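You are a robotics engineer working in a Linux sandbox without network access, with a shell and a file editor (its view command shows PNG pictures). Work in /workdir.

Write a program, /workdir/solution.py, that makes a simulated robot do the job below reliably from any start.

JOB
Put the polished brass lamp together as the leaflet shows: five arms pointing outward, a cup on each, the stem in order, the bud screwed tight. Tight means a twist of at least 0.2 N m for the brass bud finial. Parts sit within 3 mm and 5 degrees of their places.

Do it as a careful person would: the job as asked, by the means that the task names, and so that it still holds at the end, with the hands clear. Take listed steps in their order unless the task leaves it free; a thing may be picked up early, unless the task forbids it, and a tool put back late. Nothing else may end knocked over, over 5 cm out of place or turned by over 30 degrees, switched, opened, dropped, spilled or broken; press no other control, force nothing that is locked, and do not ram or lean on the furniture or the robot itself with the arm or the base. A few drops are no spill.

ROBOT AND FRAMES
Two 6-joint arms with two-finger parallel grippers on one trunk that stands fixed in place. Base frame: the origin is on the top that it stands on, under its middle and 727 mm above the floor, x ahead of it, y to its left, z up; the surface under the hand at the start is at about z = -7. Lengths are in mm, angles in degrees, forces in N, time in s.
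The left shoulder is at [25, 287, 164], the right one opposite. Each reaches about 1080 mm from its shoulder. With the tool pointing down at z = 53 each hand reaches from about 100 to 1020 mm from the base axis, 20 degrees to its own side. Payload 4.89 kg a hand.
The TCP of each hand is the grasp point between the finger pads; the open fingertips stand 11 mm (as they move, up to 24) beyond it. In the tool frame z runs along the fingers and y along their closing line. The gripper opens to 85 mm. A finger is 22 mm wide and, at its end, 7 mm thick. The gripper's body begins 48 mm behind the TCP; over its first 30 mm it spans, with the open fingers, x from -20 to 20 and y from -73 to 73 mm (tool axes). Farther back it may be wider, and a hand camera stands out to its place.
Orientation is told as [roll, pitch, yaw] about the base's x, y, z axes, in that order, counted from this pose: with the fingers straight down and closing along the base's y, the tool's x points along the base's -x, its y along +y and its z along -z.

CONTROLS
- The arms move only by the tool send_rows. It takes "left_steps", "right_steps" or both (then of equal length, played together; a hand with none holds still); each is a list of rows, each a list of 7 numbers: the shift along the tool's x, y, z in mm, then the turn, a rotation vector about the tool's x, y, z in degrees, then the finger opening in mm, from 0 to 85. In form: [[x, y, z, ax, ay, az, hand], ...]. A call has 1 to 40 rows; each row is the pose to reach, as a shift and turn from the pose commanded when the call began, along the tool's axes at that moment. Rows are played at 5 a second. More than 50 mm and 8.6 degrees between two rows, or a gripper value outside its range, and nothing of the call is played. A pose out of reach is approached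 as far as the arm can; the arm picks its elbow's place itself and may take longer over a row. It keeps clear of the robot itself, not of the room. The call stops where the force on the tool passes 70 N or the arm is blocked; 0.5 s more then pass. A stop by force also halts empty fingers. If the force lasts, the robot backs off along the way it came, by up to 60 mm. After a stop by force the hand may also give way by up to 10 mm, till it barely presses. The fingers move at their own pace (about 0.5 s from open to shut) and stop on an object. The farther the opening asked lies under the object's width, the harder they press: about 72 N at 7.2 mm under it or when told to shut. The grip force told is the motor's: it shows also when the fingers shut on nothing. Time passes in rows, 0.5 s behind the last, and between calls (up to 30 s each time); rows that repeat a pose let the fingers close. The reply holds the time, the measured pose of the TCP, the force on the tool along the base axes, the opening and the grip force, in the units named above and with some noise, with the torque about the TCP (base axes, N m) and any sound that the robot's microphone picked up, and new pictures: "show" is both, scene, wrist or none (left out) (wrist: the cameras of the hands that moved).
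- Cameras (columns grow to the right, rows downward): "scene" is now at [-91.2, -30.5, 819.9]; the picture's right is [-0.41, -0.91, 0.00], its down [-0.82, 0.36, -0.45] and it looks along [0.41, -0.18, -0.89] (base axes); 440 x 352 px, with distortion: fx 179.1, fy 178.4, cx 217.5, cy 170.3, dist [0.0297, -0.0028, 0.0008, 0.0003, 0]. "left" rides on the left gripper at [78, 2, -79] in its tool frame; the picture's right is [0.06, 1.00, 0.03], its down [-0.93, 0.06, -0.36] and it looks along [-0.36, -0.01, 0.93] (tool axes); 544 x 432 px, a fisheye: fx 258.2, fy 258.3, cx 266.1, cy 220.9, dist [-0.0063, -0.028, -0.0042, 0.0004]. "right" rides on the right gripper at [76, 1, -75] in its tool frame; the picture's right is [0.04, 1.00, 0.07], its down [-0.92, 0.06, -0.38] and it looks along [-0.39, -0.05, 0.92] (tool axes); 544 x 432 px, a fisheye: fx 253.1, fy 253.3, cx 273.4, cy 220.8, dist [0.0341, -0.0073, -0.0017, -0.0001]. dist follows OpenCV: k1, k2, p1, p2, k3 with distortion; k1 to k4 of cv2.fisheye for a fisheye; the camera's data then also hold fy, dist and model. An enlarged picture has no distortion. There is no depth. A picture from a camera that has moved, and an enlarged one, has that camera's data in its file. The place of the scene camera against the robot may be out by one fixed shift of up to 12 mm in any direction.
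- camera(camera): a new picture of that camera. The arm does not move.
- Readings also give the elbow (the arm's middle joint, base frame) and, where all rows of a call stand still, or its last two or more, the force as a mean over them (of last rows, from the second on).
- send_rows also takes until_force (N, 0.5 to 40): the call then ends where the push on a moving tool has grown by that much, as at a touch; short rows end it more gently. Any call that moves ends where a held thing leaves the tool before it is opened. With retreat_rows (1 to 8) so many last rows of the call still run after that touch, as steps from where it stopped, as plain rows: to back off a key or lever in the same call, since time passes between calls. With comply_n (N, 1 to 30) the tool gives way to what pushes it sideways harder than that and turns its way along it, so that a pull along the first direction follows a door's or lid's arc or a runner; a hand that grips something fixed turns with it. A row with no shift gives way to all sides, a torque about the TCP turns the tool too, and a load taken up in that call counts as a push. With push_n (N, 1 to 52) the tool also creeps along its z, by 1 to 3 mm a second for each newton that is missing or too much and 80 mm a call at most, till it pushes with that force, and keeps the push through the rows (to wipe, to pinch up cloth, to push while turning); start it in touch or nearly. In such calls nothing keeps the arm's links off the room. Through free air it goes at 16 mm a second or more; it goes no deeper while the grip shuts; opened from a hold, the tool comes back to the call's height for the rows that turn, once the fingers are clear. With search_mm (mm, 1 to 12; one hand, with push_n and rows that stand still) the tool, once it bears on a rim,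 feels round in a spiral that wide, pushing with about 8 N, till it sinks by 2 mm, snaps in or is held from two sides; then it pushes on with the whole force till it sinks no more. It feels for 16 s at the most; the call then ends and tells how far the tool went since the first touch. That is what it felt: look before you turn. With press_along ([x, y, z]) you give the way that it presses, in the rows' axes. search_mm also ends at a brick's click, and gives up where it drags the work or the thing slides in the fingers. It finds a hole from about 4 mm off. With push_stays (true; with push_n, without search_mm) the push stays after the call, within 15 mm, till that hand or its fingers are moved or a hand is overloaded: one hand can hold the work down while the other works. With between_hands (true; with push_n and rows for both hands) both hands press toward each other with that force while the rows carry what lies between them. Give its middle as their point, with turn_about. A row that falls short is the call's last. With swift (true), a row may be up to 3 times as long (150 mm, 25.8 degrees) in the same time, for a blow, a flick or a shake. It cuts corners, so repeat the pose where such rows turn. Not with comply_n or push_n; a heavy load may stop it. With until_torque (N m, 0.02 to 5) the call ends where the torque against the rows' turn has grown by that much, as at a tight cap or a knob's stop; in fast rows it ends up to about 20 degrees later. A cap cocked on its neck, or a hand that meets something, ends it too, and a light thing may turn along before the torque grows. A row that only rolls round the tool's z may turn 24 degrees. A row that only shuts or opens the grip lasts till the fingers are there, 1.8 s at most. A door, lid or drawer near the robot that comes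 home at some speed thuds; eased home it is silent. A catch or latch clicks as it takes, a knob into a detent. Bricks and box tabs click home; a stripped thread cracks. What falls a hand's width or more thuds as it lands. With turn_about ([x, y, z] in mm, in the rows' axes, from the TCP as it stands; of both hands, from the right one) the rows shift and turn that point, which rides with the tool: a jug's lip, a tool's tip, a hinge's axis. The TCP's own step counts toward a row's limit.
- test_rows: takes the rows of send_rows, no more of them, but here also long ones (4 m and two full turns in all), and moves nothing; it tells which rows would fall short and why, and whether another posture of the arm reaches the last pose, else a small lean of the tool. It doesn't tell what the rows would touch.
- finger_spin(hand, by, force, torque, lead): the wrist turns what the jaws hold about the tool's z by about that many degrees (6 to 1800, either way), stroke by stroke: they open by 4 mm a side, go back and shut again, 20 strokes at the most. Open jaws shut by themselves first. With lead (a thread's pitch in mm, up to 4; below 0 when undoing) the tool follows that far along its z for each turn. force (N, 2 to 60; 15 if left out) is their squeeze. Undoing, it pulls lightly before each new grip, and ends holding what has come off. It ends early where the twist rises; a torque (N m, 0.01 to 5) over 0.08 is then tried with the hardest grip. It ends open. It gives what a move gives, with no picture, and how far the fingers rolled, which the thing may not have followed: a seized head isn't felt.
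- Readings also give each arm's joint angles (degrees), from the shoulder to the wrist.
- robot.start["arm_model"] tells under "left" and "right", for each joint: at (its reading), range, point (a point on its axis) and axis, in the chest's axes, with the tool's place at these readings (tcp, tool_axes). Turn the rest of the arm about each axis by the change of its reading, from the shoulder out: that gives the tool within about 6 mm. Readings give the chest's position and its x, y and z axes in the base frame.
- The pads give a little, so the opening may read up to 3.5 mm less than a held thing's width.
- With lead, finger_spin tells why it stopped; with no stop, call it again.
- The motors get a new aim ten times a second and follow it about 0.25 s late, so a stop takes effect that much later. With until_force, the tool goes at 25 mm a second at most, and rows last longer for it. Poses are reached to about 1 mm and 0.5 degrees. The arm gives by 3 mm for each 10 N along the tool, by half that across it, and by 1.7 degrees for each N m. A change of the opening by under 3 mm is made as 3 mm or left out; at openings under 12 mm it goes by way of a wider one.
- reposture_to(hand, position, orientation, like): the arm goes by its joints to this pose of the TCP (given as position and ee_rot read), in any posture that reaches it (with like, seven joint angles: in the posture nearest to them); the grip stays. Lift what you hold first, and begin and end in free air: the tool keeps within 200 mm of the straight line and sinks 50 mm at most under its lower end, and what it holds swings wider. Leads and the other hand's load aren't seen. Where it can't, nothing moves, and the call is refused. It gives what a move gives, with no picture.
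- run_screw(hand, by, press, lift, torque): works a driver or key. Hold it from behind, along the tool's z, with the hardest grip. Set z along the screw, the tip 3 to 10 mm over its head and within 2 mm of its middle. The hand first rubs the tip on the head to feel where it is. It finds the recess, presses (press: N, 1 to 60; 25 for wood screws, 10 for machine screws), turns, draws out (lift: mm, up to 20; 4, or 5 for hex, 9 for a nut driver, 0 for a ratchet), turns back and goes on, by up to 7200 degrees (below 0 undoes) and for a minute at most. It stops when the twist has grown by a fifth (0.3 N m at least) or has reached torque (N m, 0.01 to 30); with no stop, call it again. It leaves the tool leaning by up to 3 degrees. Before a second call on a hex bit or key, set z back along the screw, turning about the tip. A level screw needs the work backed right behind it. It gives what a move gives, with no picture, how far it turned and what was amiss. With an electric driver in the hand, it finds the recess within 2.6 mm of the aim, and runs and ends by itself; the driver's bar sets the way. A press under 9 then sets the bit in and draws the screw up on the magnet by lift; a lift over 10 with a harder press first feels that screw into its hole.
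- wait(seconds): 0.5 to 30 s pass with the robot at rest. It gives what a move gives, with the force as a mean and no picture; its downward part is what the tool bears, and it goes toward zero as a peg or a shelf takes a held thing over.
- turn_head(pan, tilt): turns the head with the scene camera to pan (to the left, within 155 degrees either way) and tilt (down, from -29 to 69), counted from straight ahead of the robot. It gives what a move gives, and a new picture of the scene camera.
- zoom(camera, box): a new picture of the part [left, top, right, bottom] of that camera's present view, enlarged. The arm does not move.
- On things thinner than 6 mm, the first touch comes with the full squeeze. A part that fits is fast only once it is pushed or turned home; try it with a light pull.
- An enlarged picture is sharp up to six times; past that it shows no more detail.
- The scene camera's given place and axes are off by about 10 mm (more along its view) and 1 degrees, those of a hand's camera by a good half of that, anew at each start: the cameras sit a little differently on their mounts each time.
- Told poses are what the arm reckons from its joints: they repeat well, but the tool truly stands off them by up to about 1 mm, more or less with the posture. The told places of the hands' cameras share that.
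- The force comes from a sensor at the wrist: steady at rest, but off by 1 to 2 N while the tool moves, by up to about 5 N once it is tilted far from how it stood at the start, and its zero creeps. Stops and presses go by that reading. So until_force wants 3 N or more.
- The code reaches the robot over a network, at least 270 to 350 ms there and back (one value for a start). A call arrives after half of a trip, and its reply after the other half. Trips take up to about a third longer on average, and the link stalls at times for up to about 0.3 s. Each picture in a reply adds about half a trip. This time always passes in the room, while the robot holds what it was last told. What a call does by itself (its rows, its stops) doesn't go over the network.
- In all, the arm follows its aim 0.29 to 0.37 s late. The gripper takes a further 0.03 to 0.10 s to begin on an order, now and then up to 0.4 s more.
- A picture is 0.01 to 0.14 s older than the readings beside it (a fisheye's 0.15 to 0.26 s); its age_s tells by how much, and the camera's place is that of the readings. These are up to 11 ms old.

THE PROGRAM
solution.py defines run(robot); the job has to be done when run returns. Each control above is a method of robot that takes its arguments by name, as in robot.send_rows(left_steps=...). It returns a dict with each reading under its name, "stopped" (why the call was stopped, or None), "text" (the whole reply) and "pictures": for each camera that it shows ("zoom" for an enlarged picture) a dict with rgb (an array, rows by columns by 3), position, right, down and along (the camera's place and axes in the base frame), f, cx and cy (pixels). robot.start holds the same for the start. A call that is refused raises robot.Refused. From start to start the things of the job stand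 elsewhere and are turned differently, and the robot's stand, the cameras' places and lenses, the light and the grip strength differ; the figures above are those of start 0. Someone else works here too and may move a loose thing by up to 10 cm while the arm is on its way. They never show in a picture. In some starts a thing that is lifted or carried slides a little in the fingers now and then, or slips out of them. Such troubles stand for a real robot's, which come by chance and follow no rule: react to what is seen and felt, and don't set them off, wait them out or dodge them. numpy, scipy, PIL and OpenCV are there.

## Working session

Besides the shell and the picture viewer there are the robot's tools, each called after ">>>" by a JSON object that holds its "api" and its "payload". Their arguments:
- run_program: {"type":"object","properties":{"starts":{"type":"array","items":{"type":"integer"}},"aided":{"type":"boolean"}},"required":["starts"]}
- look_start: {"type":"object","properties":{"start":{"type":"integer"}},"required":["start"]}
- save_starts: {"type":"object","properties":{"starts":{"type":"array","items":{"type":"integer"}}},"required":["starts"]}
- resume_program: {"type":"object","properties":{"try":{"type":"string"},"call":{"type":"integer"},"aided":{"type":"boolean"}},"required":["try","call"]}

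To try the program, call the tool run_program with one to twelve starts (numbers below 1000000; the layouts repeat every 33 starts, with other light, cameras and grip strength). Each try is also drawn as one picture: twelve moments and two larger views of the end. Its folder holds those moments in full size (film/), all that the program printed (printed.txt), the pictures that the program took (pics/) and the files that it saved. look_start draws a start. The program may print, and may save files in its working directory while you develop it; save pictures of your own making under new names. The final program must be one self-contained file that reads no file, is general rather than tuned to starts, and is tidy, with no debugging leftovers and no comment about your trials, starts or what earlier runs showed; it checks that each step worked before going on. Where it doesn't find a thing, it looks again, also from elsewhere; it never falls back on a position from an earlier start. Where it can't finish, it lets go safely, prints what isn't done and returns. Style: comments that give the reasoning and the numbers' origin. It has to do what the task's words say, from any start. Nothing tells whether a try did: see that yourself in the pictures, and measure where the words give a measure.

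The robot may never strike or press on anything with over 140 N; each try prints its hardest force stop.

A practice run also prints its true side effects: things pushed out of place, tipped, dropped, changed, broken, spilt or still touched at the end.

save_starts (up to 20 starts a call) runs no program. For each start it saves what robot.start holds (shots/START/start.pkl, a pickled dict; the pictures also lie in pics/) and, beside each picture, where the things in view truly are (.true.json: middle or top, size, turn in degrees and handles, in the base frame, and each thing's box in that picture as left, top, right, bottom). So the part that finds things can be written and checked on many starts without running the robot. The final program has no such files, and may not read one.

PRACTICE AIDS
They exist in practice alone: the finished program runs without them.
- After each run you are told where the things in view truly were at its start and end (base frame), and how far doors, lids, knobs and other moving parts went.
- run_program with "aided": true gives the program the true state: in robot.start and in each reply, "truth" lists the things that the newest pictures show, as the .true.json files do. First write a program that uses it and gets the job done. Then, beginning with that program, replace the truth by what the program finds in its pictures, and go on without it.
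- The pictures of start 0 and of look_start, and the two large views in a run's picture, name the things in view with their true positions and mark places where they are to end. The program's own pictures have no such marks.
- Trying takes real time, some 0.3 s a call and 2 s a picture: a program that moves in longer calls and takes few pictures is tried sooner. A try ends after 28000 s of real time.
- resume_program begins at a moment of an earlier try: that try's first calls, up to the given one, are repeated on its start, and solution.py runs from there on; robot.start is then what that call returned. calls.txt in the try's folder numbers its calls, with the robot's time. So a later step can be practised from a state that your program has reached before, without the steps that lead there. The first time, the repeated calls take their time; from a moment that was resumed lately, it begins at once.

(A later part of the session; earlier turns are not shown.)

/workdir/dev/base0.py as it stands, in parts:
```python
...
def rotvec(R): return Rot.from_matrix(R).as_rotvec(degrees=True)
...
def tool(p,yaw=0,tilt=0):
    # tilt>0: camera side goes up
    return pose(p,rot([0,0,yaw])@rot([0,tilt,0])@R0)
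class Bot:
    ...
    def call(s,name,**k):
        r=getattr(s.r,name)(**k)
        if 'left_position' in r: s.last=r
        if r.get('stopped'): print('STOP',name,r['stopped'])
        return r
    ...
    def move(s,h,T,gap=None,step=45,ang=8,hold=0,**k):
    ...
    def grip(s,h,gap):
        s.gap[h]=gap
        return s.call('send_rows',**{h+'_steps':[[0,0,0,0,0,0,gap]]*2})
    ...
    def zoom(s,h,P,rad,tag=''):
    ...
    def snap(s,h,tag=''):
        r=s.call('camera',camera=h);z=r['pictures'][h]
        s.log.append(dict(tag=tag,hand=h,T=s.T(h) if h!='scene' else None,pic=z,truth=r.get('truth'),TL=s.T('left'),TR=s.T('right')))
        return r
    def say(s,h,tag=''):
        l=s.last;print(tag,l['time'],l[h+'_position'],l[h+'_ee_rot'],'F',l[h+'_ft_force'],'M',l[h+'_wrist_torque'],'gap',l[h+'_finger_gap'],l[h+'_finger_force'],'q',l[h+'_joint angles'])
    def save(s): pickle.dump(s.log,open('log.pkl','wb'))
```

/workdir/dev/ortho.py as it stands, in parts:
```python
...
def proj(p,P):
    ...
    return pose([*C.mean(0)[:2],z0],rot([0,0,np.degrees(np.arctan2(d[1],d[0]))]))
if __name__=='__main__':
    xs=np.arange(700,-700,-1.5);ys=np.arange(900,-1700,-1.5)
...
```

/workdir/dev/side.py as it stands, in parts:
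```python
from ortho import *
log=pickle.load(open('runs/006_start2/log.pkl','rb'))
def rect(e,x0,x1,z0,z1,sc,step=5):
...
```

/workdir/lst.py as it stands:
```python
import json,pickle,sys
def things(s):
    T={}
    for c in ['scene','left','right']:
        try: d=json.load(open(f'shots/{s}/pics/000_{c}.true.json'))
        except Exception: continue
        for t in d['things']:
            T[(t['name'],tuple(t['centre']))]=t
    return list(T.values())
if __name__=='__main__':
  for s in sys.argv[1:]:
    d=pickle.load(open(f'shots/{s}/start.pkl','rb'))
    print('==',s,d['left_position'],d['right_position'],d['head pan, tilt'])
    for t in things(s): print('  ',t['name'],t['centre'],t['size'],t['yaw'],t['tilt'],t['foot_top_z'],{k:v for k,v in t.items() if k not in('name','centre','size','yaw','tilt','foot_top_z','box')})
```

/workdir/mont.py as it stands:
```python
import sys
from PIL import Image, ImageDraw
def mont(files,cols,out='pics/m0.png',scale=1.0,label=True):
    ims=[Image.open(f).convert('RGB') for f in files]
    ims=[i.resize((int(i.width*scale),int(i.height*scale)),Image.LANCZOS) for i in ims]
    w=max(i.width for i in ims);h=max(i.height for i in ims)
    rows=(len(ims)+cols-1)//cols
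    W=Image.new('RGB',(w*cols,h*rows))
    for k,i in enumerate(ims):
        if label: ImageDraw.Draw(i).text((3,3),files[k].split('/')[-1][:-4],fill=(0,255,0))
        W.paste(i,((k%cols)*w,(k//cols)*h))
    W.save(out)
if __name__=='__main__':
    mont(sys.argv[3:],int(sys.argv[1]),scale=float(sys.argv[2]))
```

View /workdir/pics/m0.png

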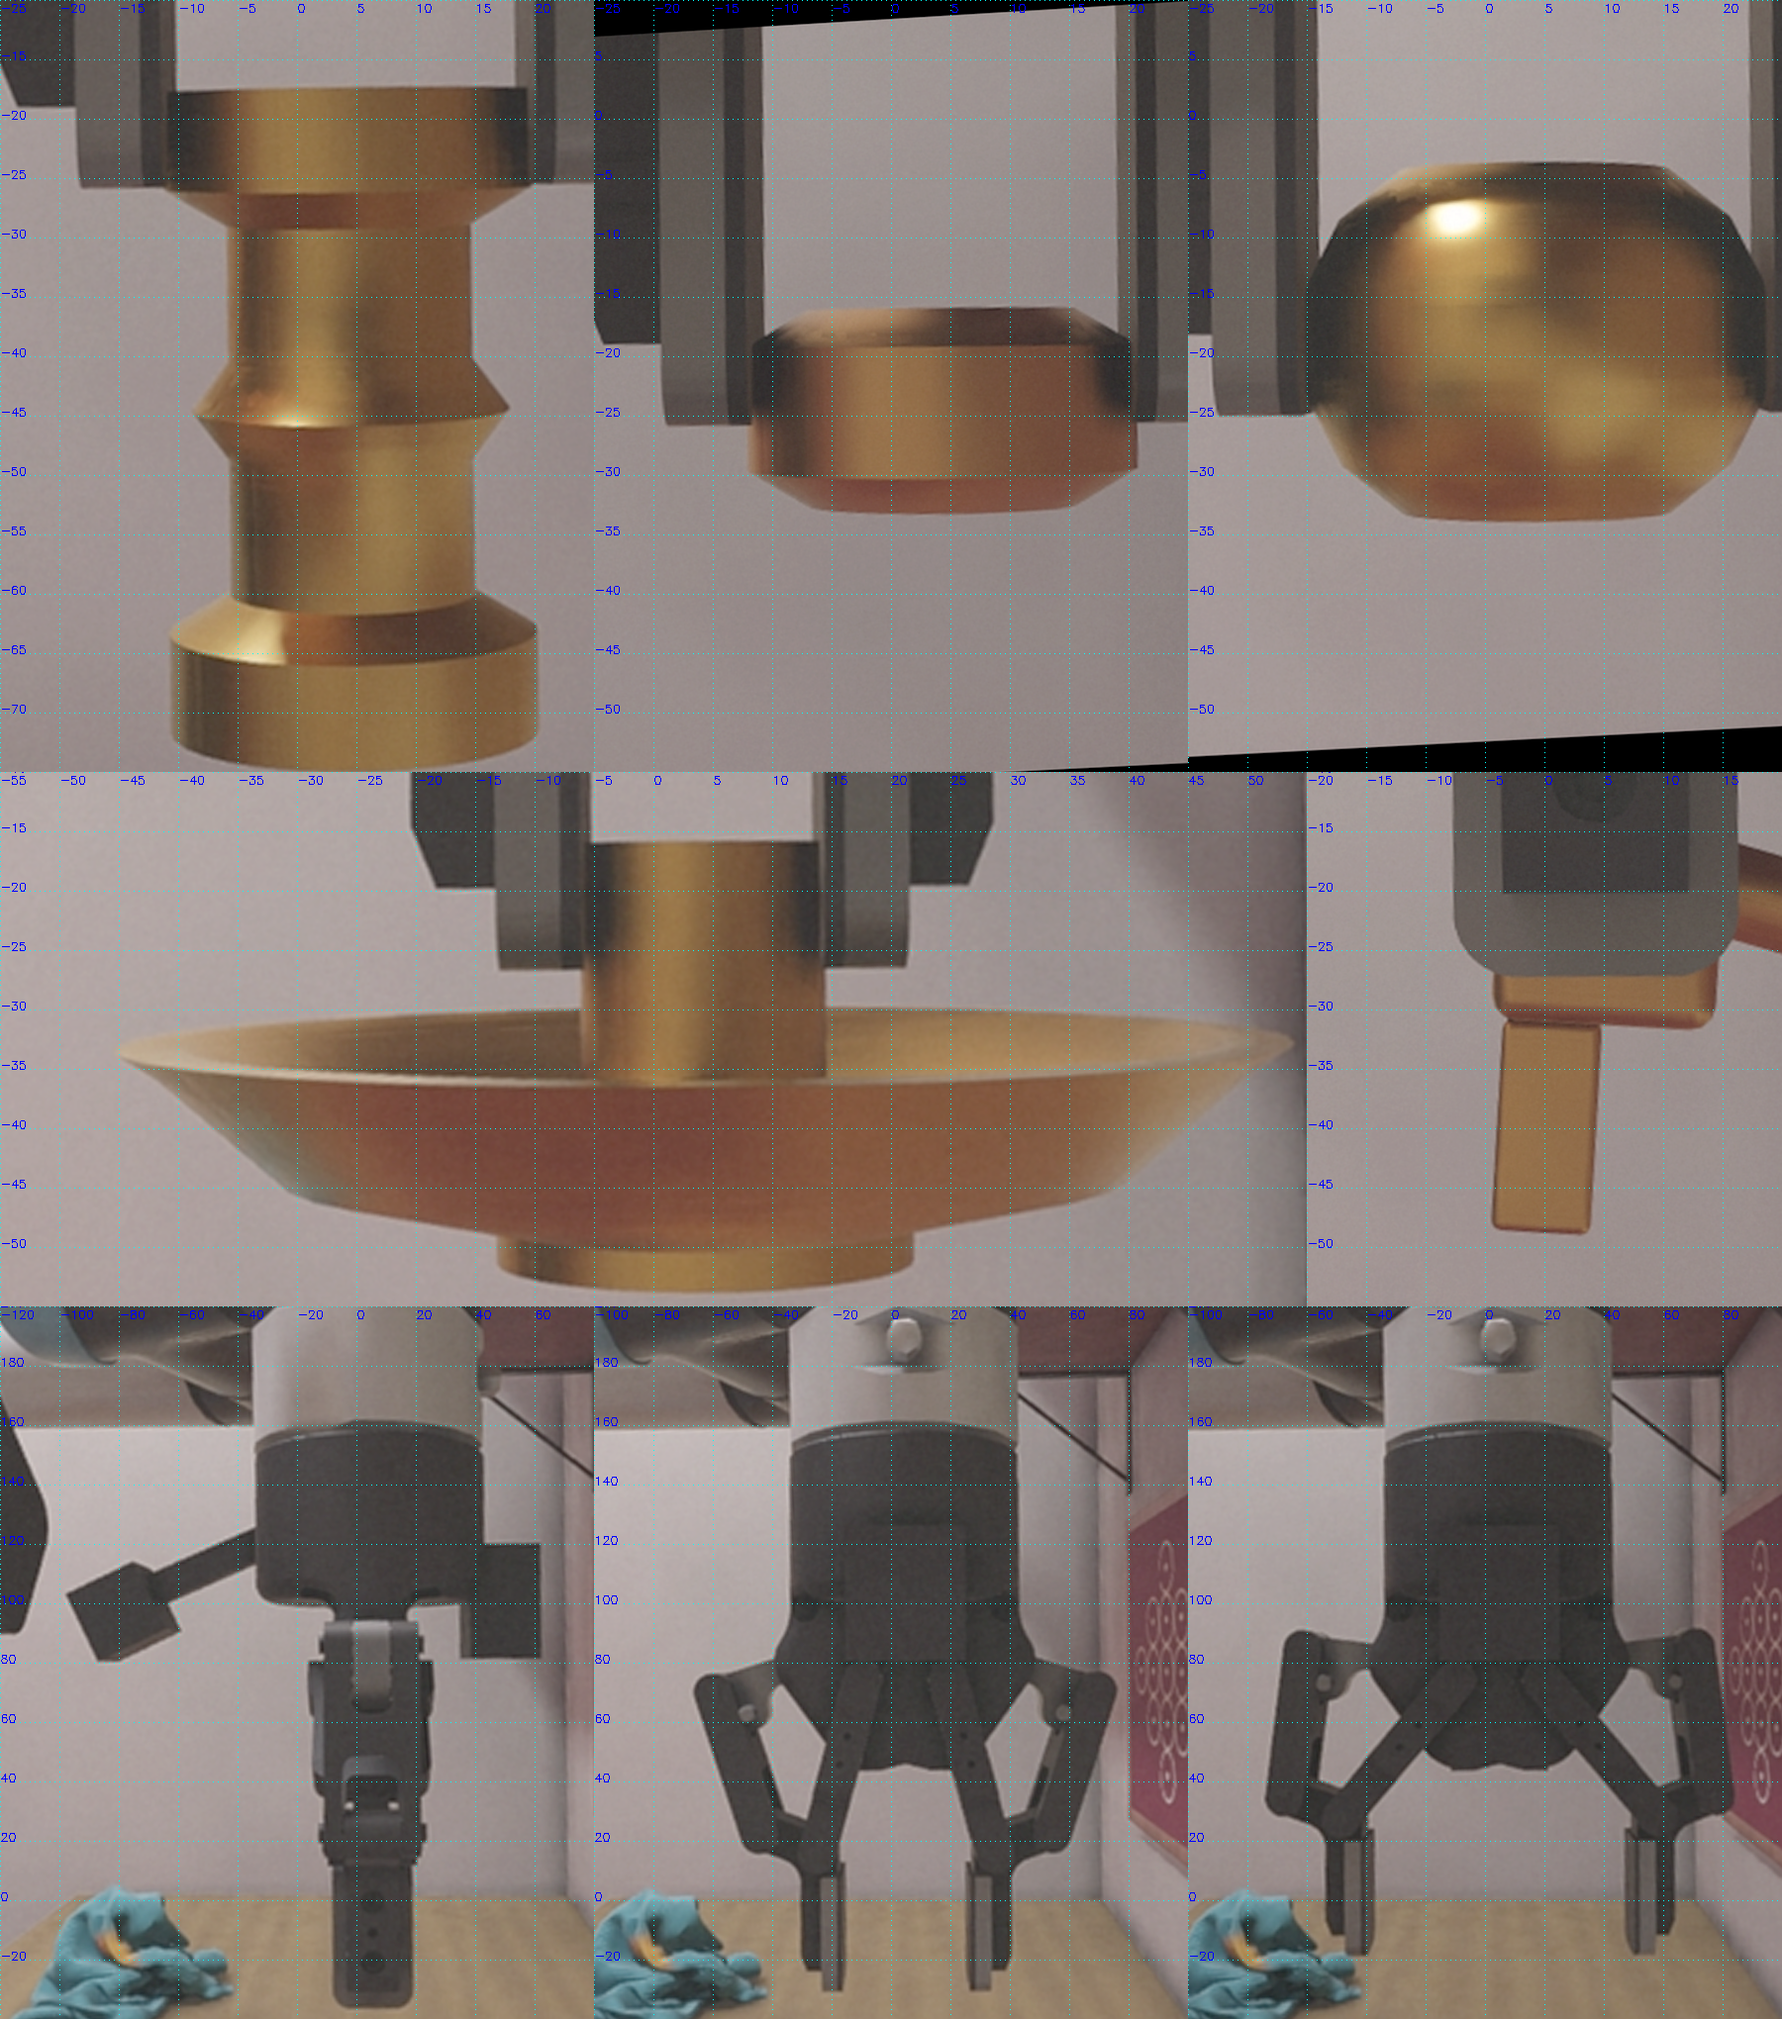

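```bash
cd /workdir; cat > dev/e4.py <<'E'
def run(robot):
    b=Bot(robot);t=time.time();F=np.array([325,-5,8.])
    def look(h,p,yaw,tilt,via=True):
        if via:
            T=b.T(h);T[2,3]=max(T[2,3],340);b.move(h,T)
            b.move(h,tool([p[0],p[1],max(340,p[2])],yaw,tilt))
        r=b.move(h,tool(p,yaw,tilt),hold=2);b.say(h)
        print('   ',[l for l in r['text'].split('\n') if not l.startswith(('left_','right_','chest','head','time'))])
        b.zoom(h,F+[0,0,90],62,'hub');b.zoom(h,F+[0,0,260],20,'tip')
    look('right',[325,-130,100],90,-45);b.zoom('right',F+[0,0,50],80,'side')
    look('right',[325,-100,250],90,-30)
    look('right',[250,-60,330],30,0)
    look('right',[325,-60,320],-80,40)
    look('right',[390,-40,300],150,-20)
    b.zoom('right',[-20,0,100],200,'pole')
    look('right',[250,-5,310],0,-25)
    look('right',[130,-130,180],90,0);b.zoom('right',[132,-72,14],42,'bud')
    b.move('right',tool([132,-10,110],90,0),hold=2);b.zoom('right',[132,-72,14],42,'bud')
    b.move('right',tool([132,-130,340],90,0))
    b.move('right',tool([200,-200,350],130,-50),hold=2);b.snap('right','pole');b.say('right')
    b.move('right',tool([400,-400,380],40,0))
    b.move('left',tool([200,200,350],-130,-50),hold=2);b.snap('left','pole');b.say('left')
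    look('left',[325,90,250],-90,-30)
    look('left',[250,60,330],-30,0)
    look('left',[325,50,320],80,40)
    look('left',[390,40,300],-150,-20)
    look('left',[250,-5,310],0,-25)
    def show(name,xy,z,yaw,open_,dz=25,rad=30):
        b.move('left',tool([*xy,360],yaw,0),gap=open_)
        b.move('left',tool([*xy,z+40],yaw,0))
        r=b.move('left',tool([*xy,z],yaw,0),step=15);b.say('left',name+' down')
        b.grip('left',0);b.say('left',name+' grip')
        b.move('left',tool([*xy,385],yaw,0));b.say('left',name+' up')
        b.move('left',tool([400,60,400],-90,0))
        b.move('right',tool([400,-50,400],90,-55),hold=2)
        b.zoom('right',[400,60,400-dz],rad,name+' side')
        b.zoom('left',[400,60,400-dz],rad,name+' own')
        b.move('left',tool([400,60,400],-90,-50),hold=2)
        b.zoom('right',[400,40,385],rad+5,name+' under')
        b.move('left',tool([*xy,385],yaw,0))
        b.move('left',tool([*xy,z+30],yaw,0))
        b.move('left',tool([*xy,z+0.5],yaw,0),step=10,until_force=10);b.say('left',name+' back')
        b.grip('left',open_)
        b.move('left',tool([*xy,340],yaw,0))
    show('bell',[355,140],8+26,0,55,dz=12)
    show('cup',[412,386],34+12,-90,55,dz=25)
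    G=tool([350,200,250],-60,-25)
    for k in range(3):
        b.move('left',tool([380,300,300],-30*k,0))
        for i in range(4):
            b.move('left',G,hold=1);D=np.linalg.inv(G)@b.T('left');print(i,D[:3,3].round(2),rotvec(D[:3,:3]).round(2))
        for i in range(2):
            b.grip('left',55);D=np.linalg.inv(G)@b.T('left');print('still',D[:3,3].round(2),rotvec(D[:3,:3]).round(2))
    for i in range(8):
        b.call('send_rows',left_steps=[[0.25,0,0,0,0,0,55]]);D=np.linalg.inv(G)@b.T('left');print('step',D[:3,3].round(2),rotvec(D[:3,:3]).round(2))
    r=robot.test_rows(left_steps=[[300,0,0,0,0,0,55],[0,0,200,0,0,0,55],[0,0,900,0,0,0,55]]);print(r)
    b.save();print(time.time()-t)
E
cat dev/base0.py dev/e4.py > solution.py
```

```text
(no output)
```

>>> {"api": "run_program", "payload": {"starts": [2], "aided": true}}

```text
start 2: the program ran to its end; ended at 216 s after 133 calls; force stops 1, the hardest at 97 N; side effects: none; picture: runs/008_start2/film.png
truly, at the start (base frame, mm): branch lamp foot middle [325.0, -5.0, 142.0], turned -80.0 degrees; brass lamp arm middle [192.0, 223.0, 45.0], turned 92.0 degrees; brass lamp arm middle [248.0, 225.0, 45.0], turned 92.0 degrees; brass lamp arm middle [304.0, 227.0, 45.0], turned 92.0 degrees; brass lamp arm middle [360.0, 230.0, 45.0], turned 92.0 degrees; brass lamp arm middle [415.0, 232.0, 45.0], turned 92.0 degrees; small oil cup middle [75.0, 297.0, 12.0], turned 157.0 degrees; small oil cup middle [193.0, -368.0, 21.0], turned 28.0 degrees; small oil cup middle [326.0, 403.0, 21.0], turned 21.0 degrees; small oil cup middle [412.0, 386.0, 21.0], turned 26.0 degrees; small oil cup middle [285.0, 304.0, 21.0], turned -112.0 degrees; brass bell piece middle [355.0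, 140.0, 21.0], turned 52.0 degrees; brass ball piece middle [206.0, 98.0, 22.0], turned 131.0 degrees; brass column middle [317.0, -259.0, 34.0], turned 131.0 degrees; large oil bowl middle [420.0, -350.0, 25.0], turned -98.0 degrees; brass collar middle [197.0, 1.0, 16.0], turned -13.0 degrees
truly, at the end (base frame, mm): branch lamp foot middle [325.0, -5.0, 142.0], turned -80.0 degrees; brass lamp arm middle [192.0, 223.0, 45.0], turned 92.0 degrees; brass lamp arm middle [248.0, 225.0, 45.0], turned 92.0 degrees; brass lamp arm middle [304.0, 227.0, 45.0], turned 92.0 degrees; brass lamp arm middle [360.0, 230.0, 45.0], turned 92.0 degrees; brass lamp arm middle [416.0, 232.0, 45.0], turned 92.0 degrees; small oil cup middle [75.0, 297.0, 12.0], turned 157.0 degrees; small oil cup middle [193.0, -368.0, 21.0], turned 28.0 degrees; small oil cup middle [326.0, 403.0, 21.0], turned 21.0 degrees; small oil cup middle [411.0, 386.0, 21.0], turned 26.0 degrees; small oil cup middle [285.0, 304.0, 21.0], turned -112.0 degrees; brass bell piece middle [356.0, 145.0, 21.0], turned 52.0 degrees; brass ball piece middle [206.0, 98.0, 22.0], turned 131.0 degrees; brass column middle [317.0, -259.0, 34.0], turned 131.0 degrees; large oil bowl middle [420.0, -350.0, 25.0], turned -98.0 degrees; brass collar middle [197.0, 1.0, 16.0], turned -13.0 degrees
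sture reaches the last pose from here)", 'left hand would fall short': "row 1, 2, 3 (row 1: the arm would meet the robot's body; short by 171.0 mm and 0.0 degrees; no clear posture reaches the last pose from here)", 'truth': [{'name': 'branch lamp foot', 'centre': [325.0, -5.0, 142.0], 'size': [136.0, 136.0, 267.0], 'yaw': -80.0, 'tilt': 0, 'foot_top_z': [8.0, 275.0]}, {'name': 'brass lamp arm', 'centre': [192.0, 223.0, 45.0], 'size': [88.0, 18.0, 48.0], 'yaw': 92.0, 'tilt': 4, 'foot_top_z': [18.0, 72.0]}, {'name': 'brass lamp arm', 'centre': [248.0, 225.0, 45.0], 'size': [88.0, 18.0, 48.0], 'yaw': 92.0, 'tilt': 4, 'foot_top_z': [18.0, 72.0]}, {'name': 'brass lamp arm', 'centre': [304.0, 227.0, 45.0], 'size': [88.0, 18.0, 48.0], 'yaw': 92.0, 'tilt': 4, 'foot_top_z': [18.0, 72.0]}, {'name': 'brass lamp arm', 'centre': [360.0, 230.0, 45.0], 'size': [88.0, 18.0, 48.0], 'yaw': 92.0, 'tilt': 4, 'foot_top_z': [18.0, 72.0]}, {'name': 'brass lamp arm', 'centre': [416.0, 232.0, 45.0], 'size': [88.0, 18.0, 48.0], 'yaw': 92.0, 'tilt': 4, 'foot_top_z': [18.0, 72.0]}, {'name': 'small oil cup', 'centre': [75.0, 297.0, 12.0], 'size': [40.0, 40.0, 26.0], 'yaw': 157.0, 'tilt': 0, 'foot_top_z': [-1.0, 25.0]}, {'name': 'small oil cup', 'centre': [193.0, -368.0, 21.0], 'size': [40.0, 40.0, 26.0], 'yaw': 28.0, 'tilt': 0, 'foot_top_z': [8.0, 34.0]}, {'name': 'small oil cup', 'centre': [326.0, 403.0, 21.0], 'size': [40.0, 40.0, 26.0], 'yaw': 21.0, 'tilt': 0, 'foot_top_z': [8.0, 34.0]}, {'name': 'small oil cup', 'centre': [411.0, 386.0, 21.0], 'size': [40.0, 40.0, 26.0], 'yaw': 26.0, 'tilt': 0, 'foot_top_z': [8.0, 34.0]}, {'name': 'small oil cup', 'centre': [285.0, 304.0, 21.0], 'size': [40.0, 40.0, 26.0], 'yaw': -112.0, 'tilt': 0, 'foot_top_z': [8.0, 34.0]}, {'name': 'brass bell piece', 'centre':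 [356.0, 145.0, 21.0], 'size': [40.0, 40.0, 26.0], 'yaw': 52.0, 'tilt': 0, 'foot_top_z': [8.0, 34.0]}, {'name': 'brass ball piece', 'centre': [206.0, 98.0, 22.0], 'size': [38.0, 38.0, 28.0], 'yaw': 131.0, 'tilt': 0, 'foot_top_z': [8.0, 36.0]}, {'name': 'brass column', 'centre': [317.0, -259.0, 34.0], 'size': [30.0, 30.0, 52.0], 'yaw': 131.0, 'tilt': 0, 'foot_top_z': [8.0, 60.0]}, {'name': 'large oil bowl', 'centre': [420.0, -350.0, 25.0], 'size': [94.0, 94.0, 34.0], 'yaw': -98.0, 'tilt': 0, 'foot_top_z': [8.0, 42.0]}, {'name': 'brass collar', 'centre': [197.0, 1.0, 16.0], 'size': [32.0, 32.0, 16.0], 'yaw': -13.0, 'tilt': 0, 'foot_top_z': [8.0, 24.0]}], 'pictures': {}}
172.34691262245178
```

```bash
cd /workdir; d=$(ls -d runs/* | tail -1); cut -c1-420 $d/printed.txt;  F=($(ls $d/pics/*.png | grep -v 000_)); python3 mont.py 6 0.58 ${F[@]}
```

```text
 7.4 [324.3, -130.9, 100.3] [0.3, -44.8, 90.0] F [0.8, 1.5, 0.3] M [-0.17, 0.1, 0.12] gap 85.2 0.0 q [-3.3, -12.8, 0.0, 152.7, 136.2, 45.3, -95.0]
    ["right joints allow a turn about the tool's z of: [270.0, -80.0]"]
 14.3 [325.5, -99.6, 250.0] [0.0, -29.7, 90.0] F [0.6, 1.1, -0.1] M [-0.12, 0.08, 0.08] gap 85.2 0.0 q [13.3, -23.9, 0.0, 129.5, 113.1, 61.1, -74.7]
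    ["right joints allow a turn about the tool's z of: [250.0, -100.0]"]
 21.2 [249.7, -59.5, 330.0] [0.1, 0.1, 29.8] F [-0.3, -0.2, 0.0] M [0.02, -0.05, 0.0] gap 85.2 0.1 q [43.0, -14.6, 0.0, 105.1, 90.4, 89.9, 13.2]
    ["right joints allow a turn about the tool's z of: [160.0, -180.0]"]
 28.9 [324.8, -60.2, 319.2] [-0.1, 40.0, -79.9] F [0.6, 0.8, 0.2] M [-0.11, 0.08, 0.1] gap 85.2 0.0 q [13.3, -21.4, 0.0, 120.1, 101.3, 50.1, 94.1]
    ["right joints allow a turn about the tool's z of: [80.0, -270.0]"]
 35.3 [359.8, -51.1, 340.5] [-19.5, 7.2, -151.7] F [-0.2, 0.8, -0.3] M [-0.09, -0.01, 0.02] gap 85.2 0.0 q [23.8, -12.2, 0.0, 105.5, 98.8, 70.0, 175.2]
    ['right hand out of reach, approached as far as the arm can: row 1 (row 1: joint 6 at its end (1 is at the shoulder); short by 5.0 mm and 7.0 degrees)', "right joints allow a turn about the tool's z of: [0.0, -350.0]"]
 44.5 [250.7, -5.1, 310.0] [0.0, -25.0, 0.2] F [-0.1, 0.2, 0.4] M [-0.03, -0.02, 0.01] gap 85.2 0.1 q [59.6, -10.8, 0.0, 111.9, 114.4, 111.3, 56.9]
    ["right joints allow a turn about the tool's z of: [110.0, -230.0]"]
 52.1 [129.6, -131.1, 179.8] [0.1, 0.2, 90.3] F [0.0, -0.4, -0.4] M [0.04, -0.01, 0.01] gap 85.2 0.1 q [49.7, -29.5, 0.0, 136.0, 106.3, 90.1, -40.6]
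    ["right joints allow a turn about the tool's z of: [210.0, -130.0]"]
refused the op, or a key or number that it needs [np.float64(24.48276245082166), np.float64(396.2922981796193), np.float64(66.97203477776748), np.float64(430.03377914513516)]
 61.2 [200.7, -199.5, 351.0] [-0.1, -49.8, 130.4] F [1.2, 1.2, 0.4] M [-0.15, 0.13, 0.19] gap 85.2 0.1 q [-12.5, -31.9, 0.0, 114.4, 39.3, 62.5, -153.9]
 70.1 [199.8, 200.4, 350.1] [-0.3, -50.1, -129.9] F [0.7, -1.3, -0.5] M [0.1, 0.12, -0.19] gap 85.2 0.1 q [-12.9, -32.0, 0.0, 114.7, 38.9, 62.6, -154.1]
 75.9 [324.2, 90.6, 249.9] [0.2, -29.9, -89.9] F [0.4, -1.1, -0.1] M [0.07, 0.06, -0.02] gap 85.2 0.0 q [14.9, -23.1, 0.0, 129.4, 114.9, 61.3, -72.8]
    ["left joints allow a turn about the tool's z of: [100.0, -240.0]"]
 82.8 [249.9, 59.9, 329.7] [-0.1, 0.1, -29.8] F [-0.1, 0.0, 0.3] M [-0.03, -0.01, 0.01] gap 85.2 0.0 q [42.9, -14.7, 0.0, 105.1, 90.4, 89.9, 13.1]
    ["left joints allow a turn about the tool's z of: [180.0, -160.0]"]
 90.5 [324.7, 49.9, 320.3] [-0.3, 40.2, 79.6] F [0.7, -1.0, -0.3] M [0.04, 0.08, -0.08] gap 85.2 0.0 q [14.9, -20.5, 0.0, 119.9, 103.7, 50.0, 96.2]
    ["left joints allow a turn about the tool's z of: [270.0, -70.0]"]
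 96.8 [361.3, 46.2, 339.9] [19.6, 7.5, 151.2] F [0.1, -0.6, -0.9] M [0.01, 0.03, 0.0] gap 85.2 0.0 q [24.2, -11.6, 0.0, 105.2, 99.4, 69.8, 175.1]
    ['left hand out of reach, approached as far as the arm can: row 1 (row 1: joint 6 at its end (1 is at the shoulder); short by 5.0 mm and 7.0 degrees)', "left joints allow a turn about the tool's z of: [350.0, 0.0]"]
 105.5 [250.6, -5.2, 310.2] [-0.1, -24.8, -0.2] F [0.2, -0.7, 0.4] M [0.04, 0.04, 0.08] gap 85.2 0.1 q [60.2, -9.4, 0.0, 110.6, 114.2, 111.3, 57.5]
    ["left joints allow a turn about the tool's z of: [230.0, -110.0]"]
bell down 112.5 [356.1, 143.0, 53.5] [3.3, -0.3, 0.2] F [-10.0, 13.2, 56.6] M [2.04, 0.34, 0.02] gap 57.6 20.7 q [25.7, 4.0, 0.0, 133.9, 136.7, 93.1, 26.0]
STOP send_rows stopped in row 1 (left hand): the force on the tool passed its limit at 97 N (the readings are from after the stop); the commanded pose is now the measured one
bell grip 113.6 [356.2, 141.4, 46.3] [2.4, 0.1, 0.3] F [1.8, 2.7, 4.2] M [0.05, 0.05, 0.0] gap 54.0 2.0 q [25.3, 4.9, 0.0, 134.5, 138.2, 92.1, 25.7]
bell up 116.2 [353.2, 134.2, 394.3] [1.5, -0.6, -0.1] F [0.0, 0.4, -0.9] M [-0.08, -0.01, 0.0] gap 0.0 75.4 q [26.2, -13.3, 0.0, 94.7, 81.2, 91.6, 26.1]
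STOP send_rows stopped in row 2 (left hand): the force on the tool changed by as much as was asked; the commanded pose now lies on the row's line, as far along as the tool got
bell back 135.0 [354.9, 139.2, 58.3] [0.0, 0.0, -0.1] F [0.3, 0.2, 0.6] M [-0.04, 0.03, 0.02] gap 0.0 84.4 q [24.4, 2.6, 0.0, 134.7, 137.3, 90.0, 24.3]
cup down 146.6 [412.7, 386.6, 45.9] [0.2, 0.2, -90.0] F [0.1, 0.1, 0.5] M [-0.02, 0.02, 0.02] gap 55.2 0.4 q [-16.7, -3.2, 0.0, 143.4, 140.3, 90.1, -106.7]
cup grip 148.9 [412.5, 386.5, 46.2] [0.2, 0.2, -90.0] F [-1.4, -0.1, 3.4] M [-0.04, -0.05, 0.0] gap 39.6 91.7 q [-16.7, -3.3, 0.0, 143.4, 140.4, 90.1, -106.7]
cup up 151.5 [412.3, 386.2, 383.8] [-0.3, -0.2, -90.0] F [0.2, -0.2, -1.1] M [0.02, 0.05, 0.0] gap 39.6 92.2 q [-16.8, -21.7, 0.0, 101.7, 79.7, 89.9, -106.8]
cup back 167.0 [412.2, 386.3, 46.2] [0.0, -0.3, -90.0] F [0.1, -0.4, -0.3] M [0.05, 0.04, 0.01] gap 39.6 91.6 q [-17.0, -3.4, 0.0, 143.3, 139.8, 89.7, -107.0]
0 [-0.39 -0.25  0.18] [ 0.03 -0.1  -0.36]
1 [-0.31 -0.2   0.15] [ 0.2 -0.1  0. ]
2 [ 0.6   0.13 -0.17] [-0.47  0.1   0.27]
3 [-0.6   0.63  0.39] [ 0.2 -0.1  0. ]
still [-0.6   0.63  0.39] [ 0.2 -0.1  0. ]
still [-0.6   0.63  0.39] [ 0.2 -0.1  0. ]
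0 [-0.22  0.47  0.44] [-0.44  0.   -0.09]
1 [ 0.56 -0.47  0.29] [0.24 0.2  0.09]
2 [-0.09  0.05 -0.4 ] [ 0.03  0.2  -0.36]
3 [ 0.03  0.1  -0.35] [ 0.09 -0.5   0.18]
still [ 0.03  0.1  -0.35] [ 0.09 -0.5   0.18]
still [ 0.03  0.1  -0.35] [ 0.09 -0.5   0.18]
0 [ 0.82 -0.05  0.06] [-0.2  0.1  0. ]
1 [-0.16  0.2   0.74] [-0.1  0.1  0. ]
2 [-0.22  0.26 -0.12] [-0.1  0.1  0. ]
3 [ 0.09 -0.93 -0.26] [-0.1  0.1  0. ]
still [ 0.04 -0.84 -0.24] [-0.1  0.1  0. ]
still [ 0.04 -0.84 -0.24] [-0.1  0.1  0. ]
step [ 0.04 -0.84 -0.24] [-0.1  0.1  0. ]
step [ 0.04 -0.84 -0.24] [-0.1  0.1  0. ]
step [ 0.85  0.02 -0.62] [-0.1  0.1  0. ]
step [ 0.81  0.02 -0.71] [-0.1  0.1  0. ]
step [ 0.81  0.02 -0.71] [-0.1  0.1  0. ]
step [ 1.25 -0.26  0.41] [-0.1  0.1  0. ]
step [ 1.29 -0.34  0.39] [-0.1  0.1  0. ]
step [ 1.29 -0.34  0.39] [-0.1  0.1  0. ]
{'stopped': None, 'text': "left hand would fall short: row 1, 2, 3 (row 1: the arm would meet the robot's body; short by 171.0 mm and 0.0 degrees; no clear posture reaches the last pose from here)", 'left hand would fall short': "row 1, 2, 3 (row 1: the arm would meet the robot's body; short by 171.0 mm and 0.0 degrees; no clear posture reaches the last pose from here)", 'truth': [{'name': 'branch lamp foot', 'centre
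172.34691262245178
```

View /workdir/pics/m0.png

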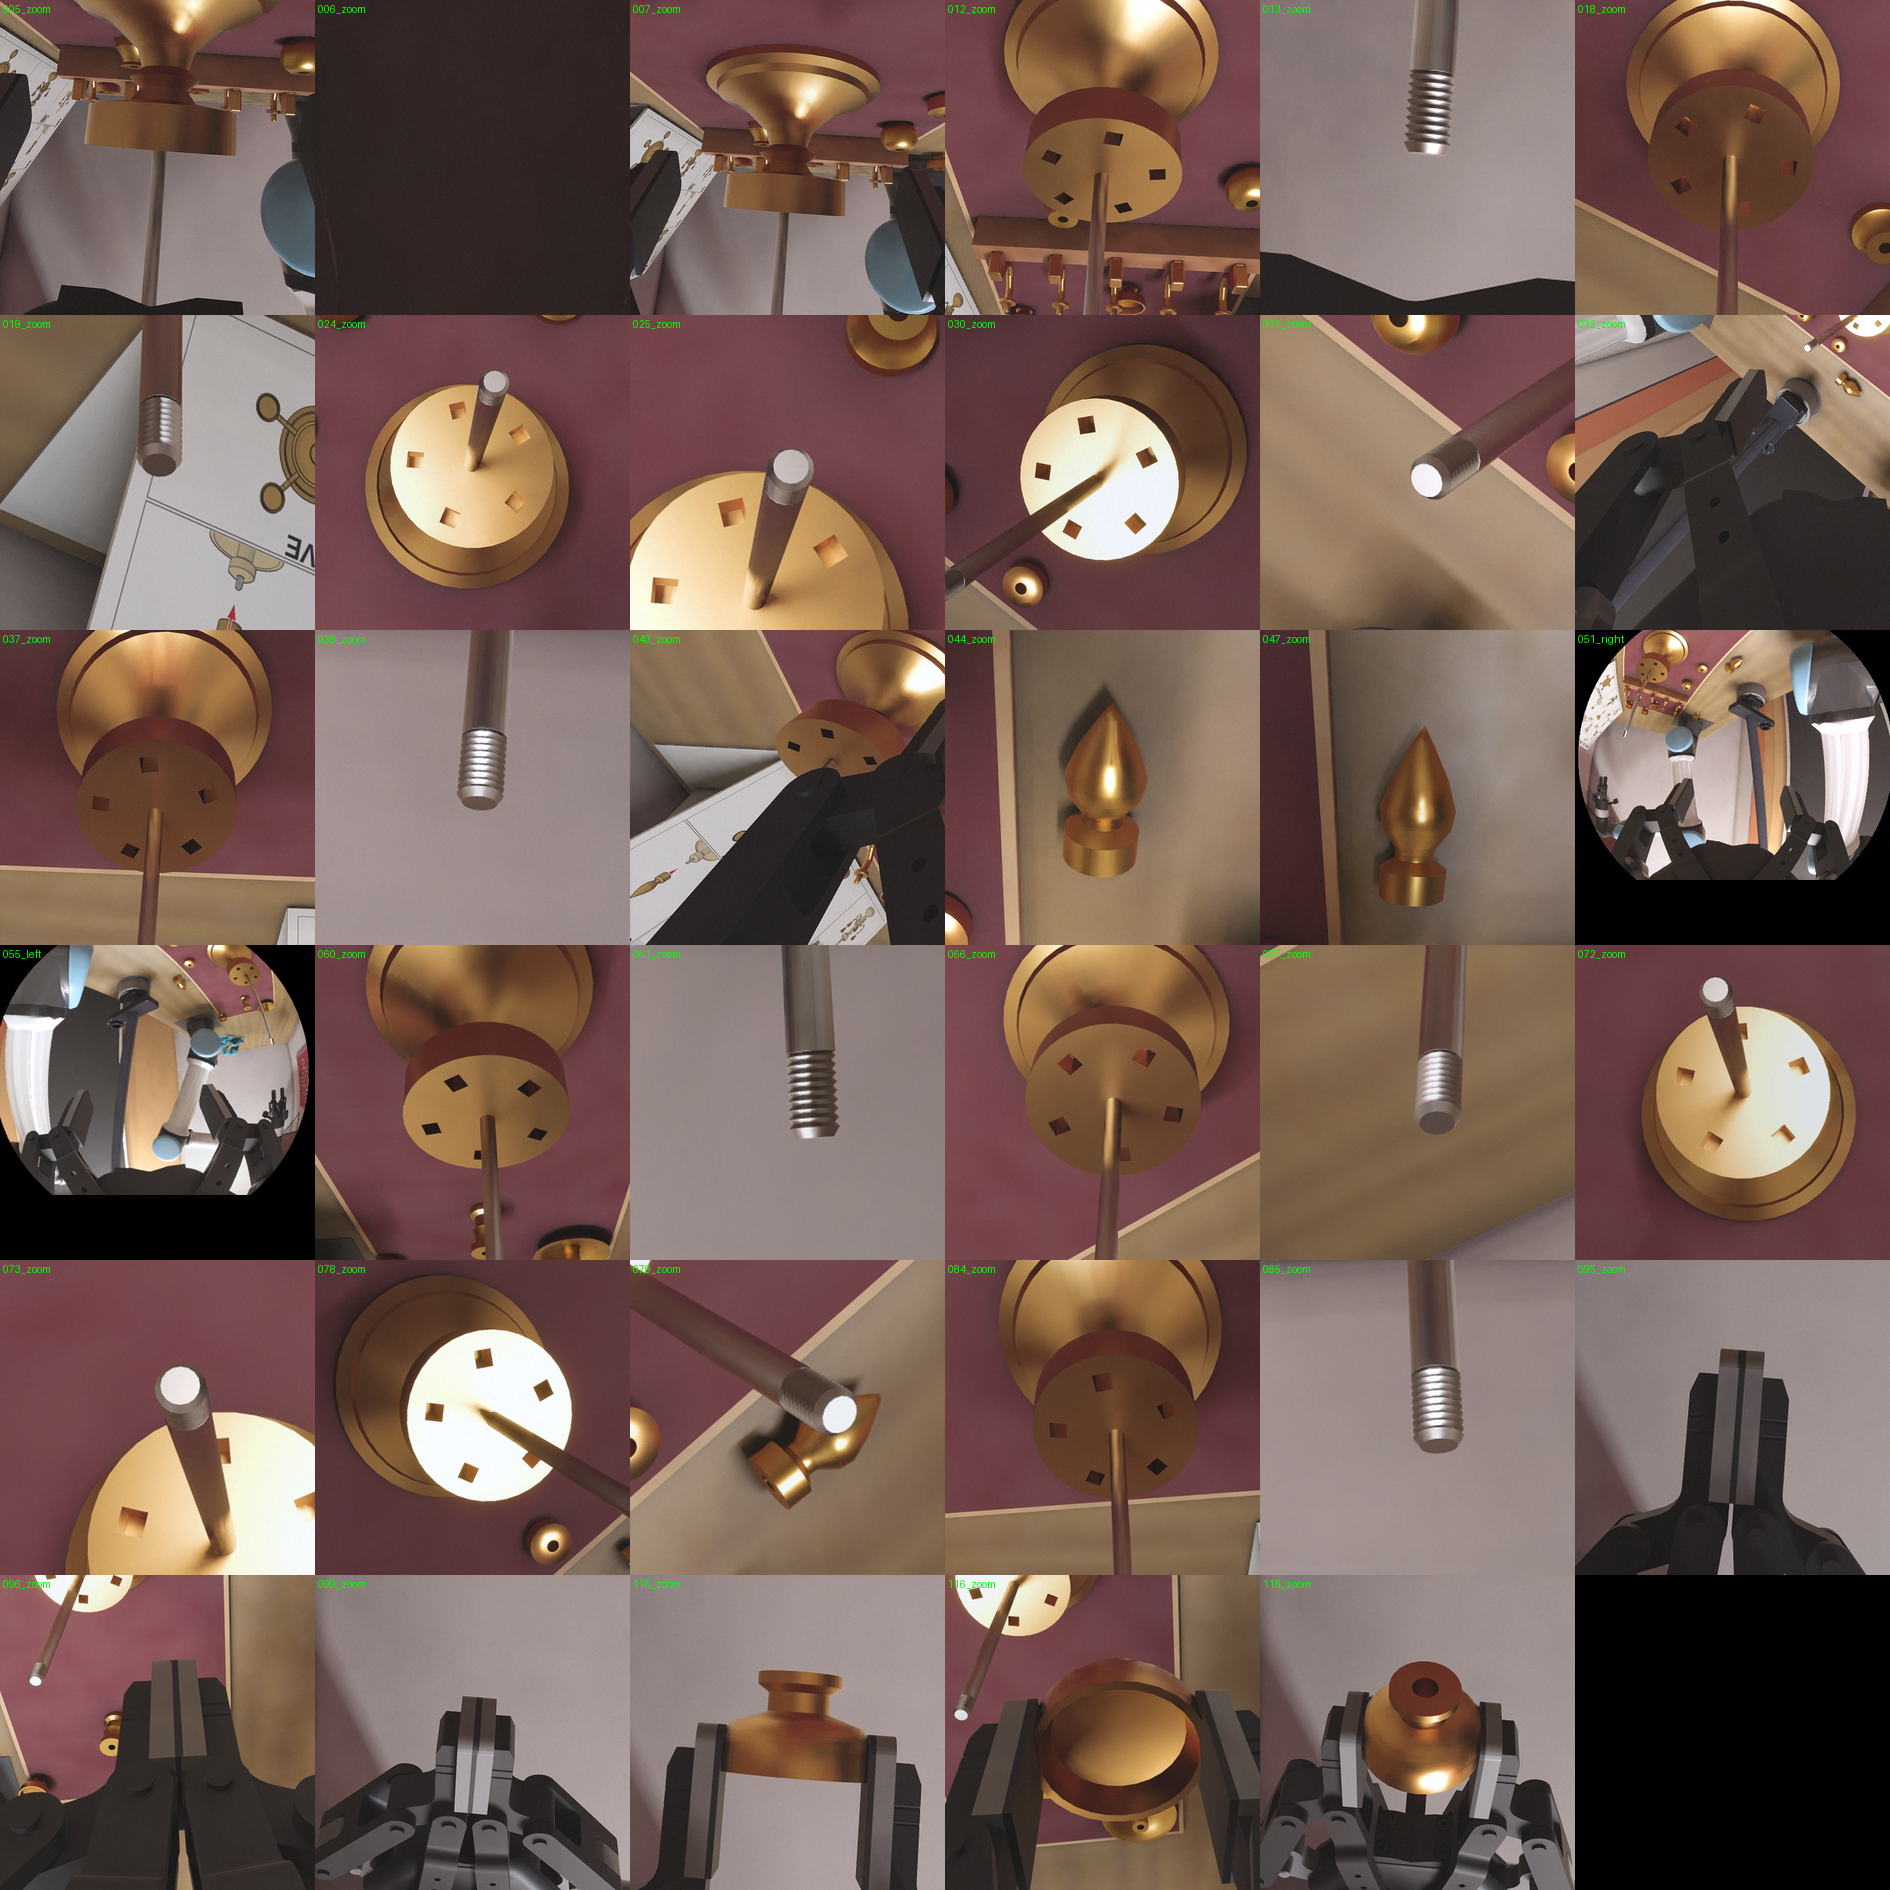

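```bash
cd /workdir; cat > dev/side2.py <<'E'
from ortho import *
log=pickle.load(open('runs/008_start2/log.pkl','rb'))
def rect(p,c,ex,ez,x0,x1,z0,z1,sc,step=5):
    xs=np.arange(int((x1-x0)*sc))/sc+x0;zs=z1-np.arange(int((z1-z0)*sc))/sc
    X,Zz=np.meshgrid(xs,zs);P=np.array(c)+X[...,None]*np.array(ex)+Zz[...,None]*np.array(ez)
    u,v=proj(p,P);im=cv2.remap(p['rgb'],u,v,cv2.INTER_CUBIC);im=(255*(im/255.)**.7).astype('u1')
    for x in range(x0,x1,step):
        im[::5,int((x-x0)*sc)]=(0,255,255);cv2.putText(im,str(x),(int((x-x0)*sc),12),0,.4,(0,0,255))
    for z in range(z1,z0,-step):
        im[int((z1-z)*sc),::5]=(0,255,255);cv2.putText(im,str(z),(0,int((z1-z)*sc)),0,.4,(0,0,255))
    return im
if __name__=='__main__':
  L={e['tag']:e for e in log}
  L6={e['tag']:e for e in pickle.load(open('runs/006_start2/log.pkl','rb'))}
  X=[1,0,0];Y=[0,1,0]
  a=np.hstack([rect(L['cup side']['pic'],L['cup side']['TL'][:3,3],X,Z,-25,25,-60,10,12),rect(L['bud']['pic'],[132,-72,14],X,[0,-1,0],-25,25,-35,35,12),rect(L['side']['pic'],[325,-5,8],X,Z,-10,80,-16,110,840/126,10)])
  poles=[e for e in log if e['tag']=='pole']
  b=np.hstack([rect(L6['arm pin']['pic'],L6['arm pin']['TR'][:3,3],X,Z,20,95,-65,0,12),rect(poles[1]['pic'],[0,0,0],X,Z,-300,150,-30,750,1,50),rect(poles[2]['pic'],[0,0,0],X,Z,-300,150,-30,750,1,50)])
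  c=np.hstack([rect(L6['arm side']['pic'],L6['arm side']['TR'][:3,3],X,Z,-15,95,-65,0,10),rect(L6['arm front']['pic'],L6['arm front']['TR'][:3,3]+[0,70,0],X,Z,-35,35,-65,0,10)])
  cv2.imwrite('pics/m0.png',np.vstack([a,b,c])[...,::-1])
E
python3 dev/side2.py
```

```text
(no output)
```

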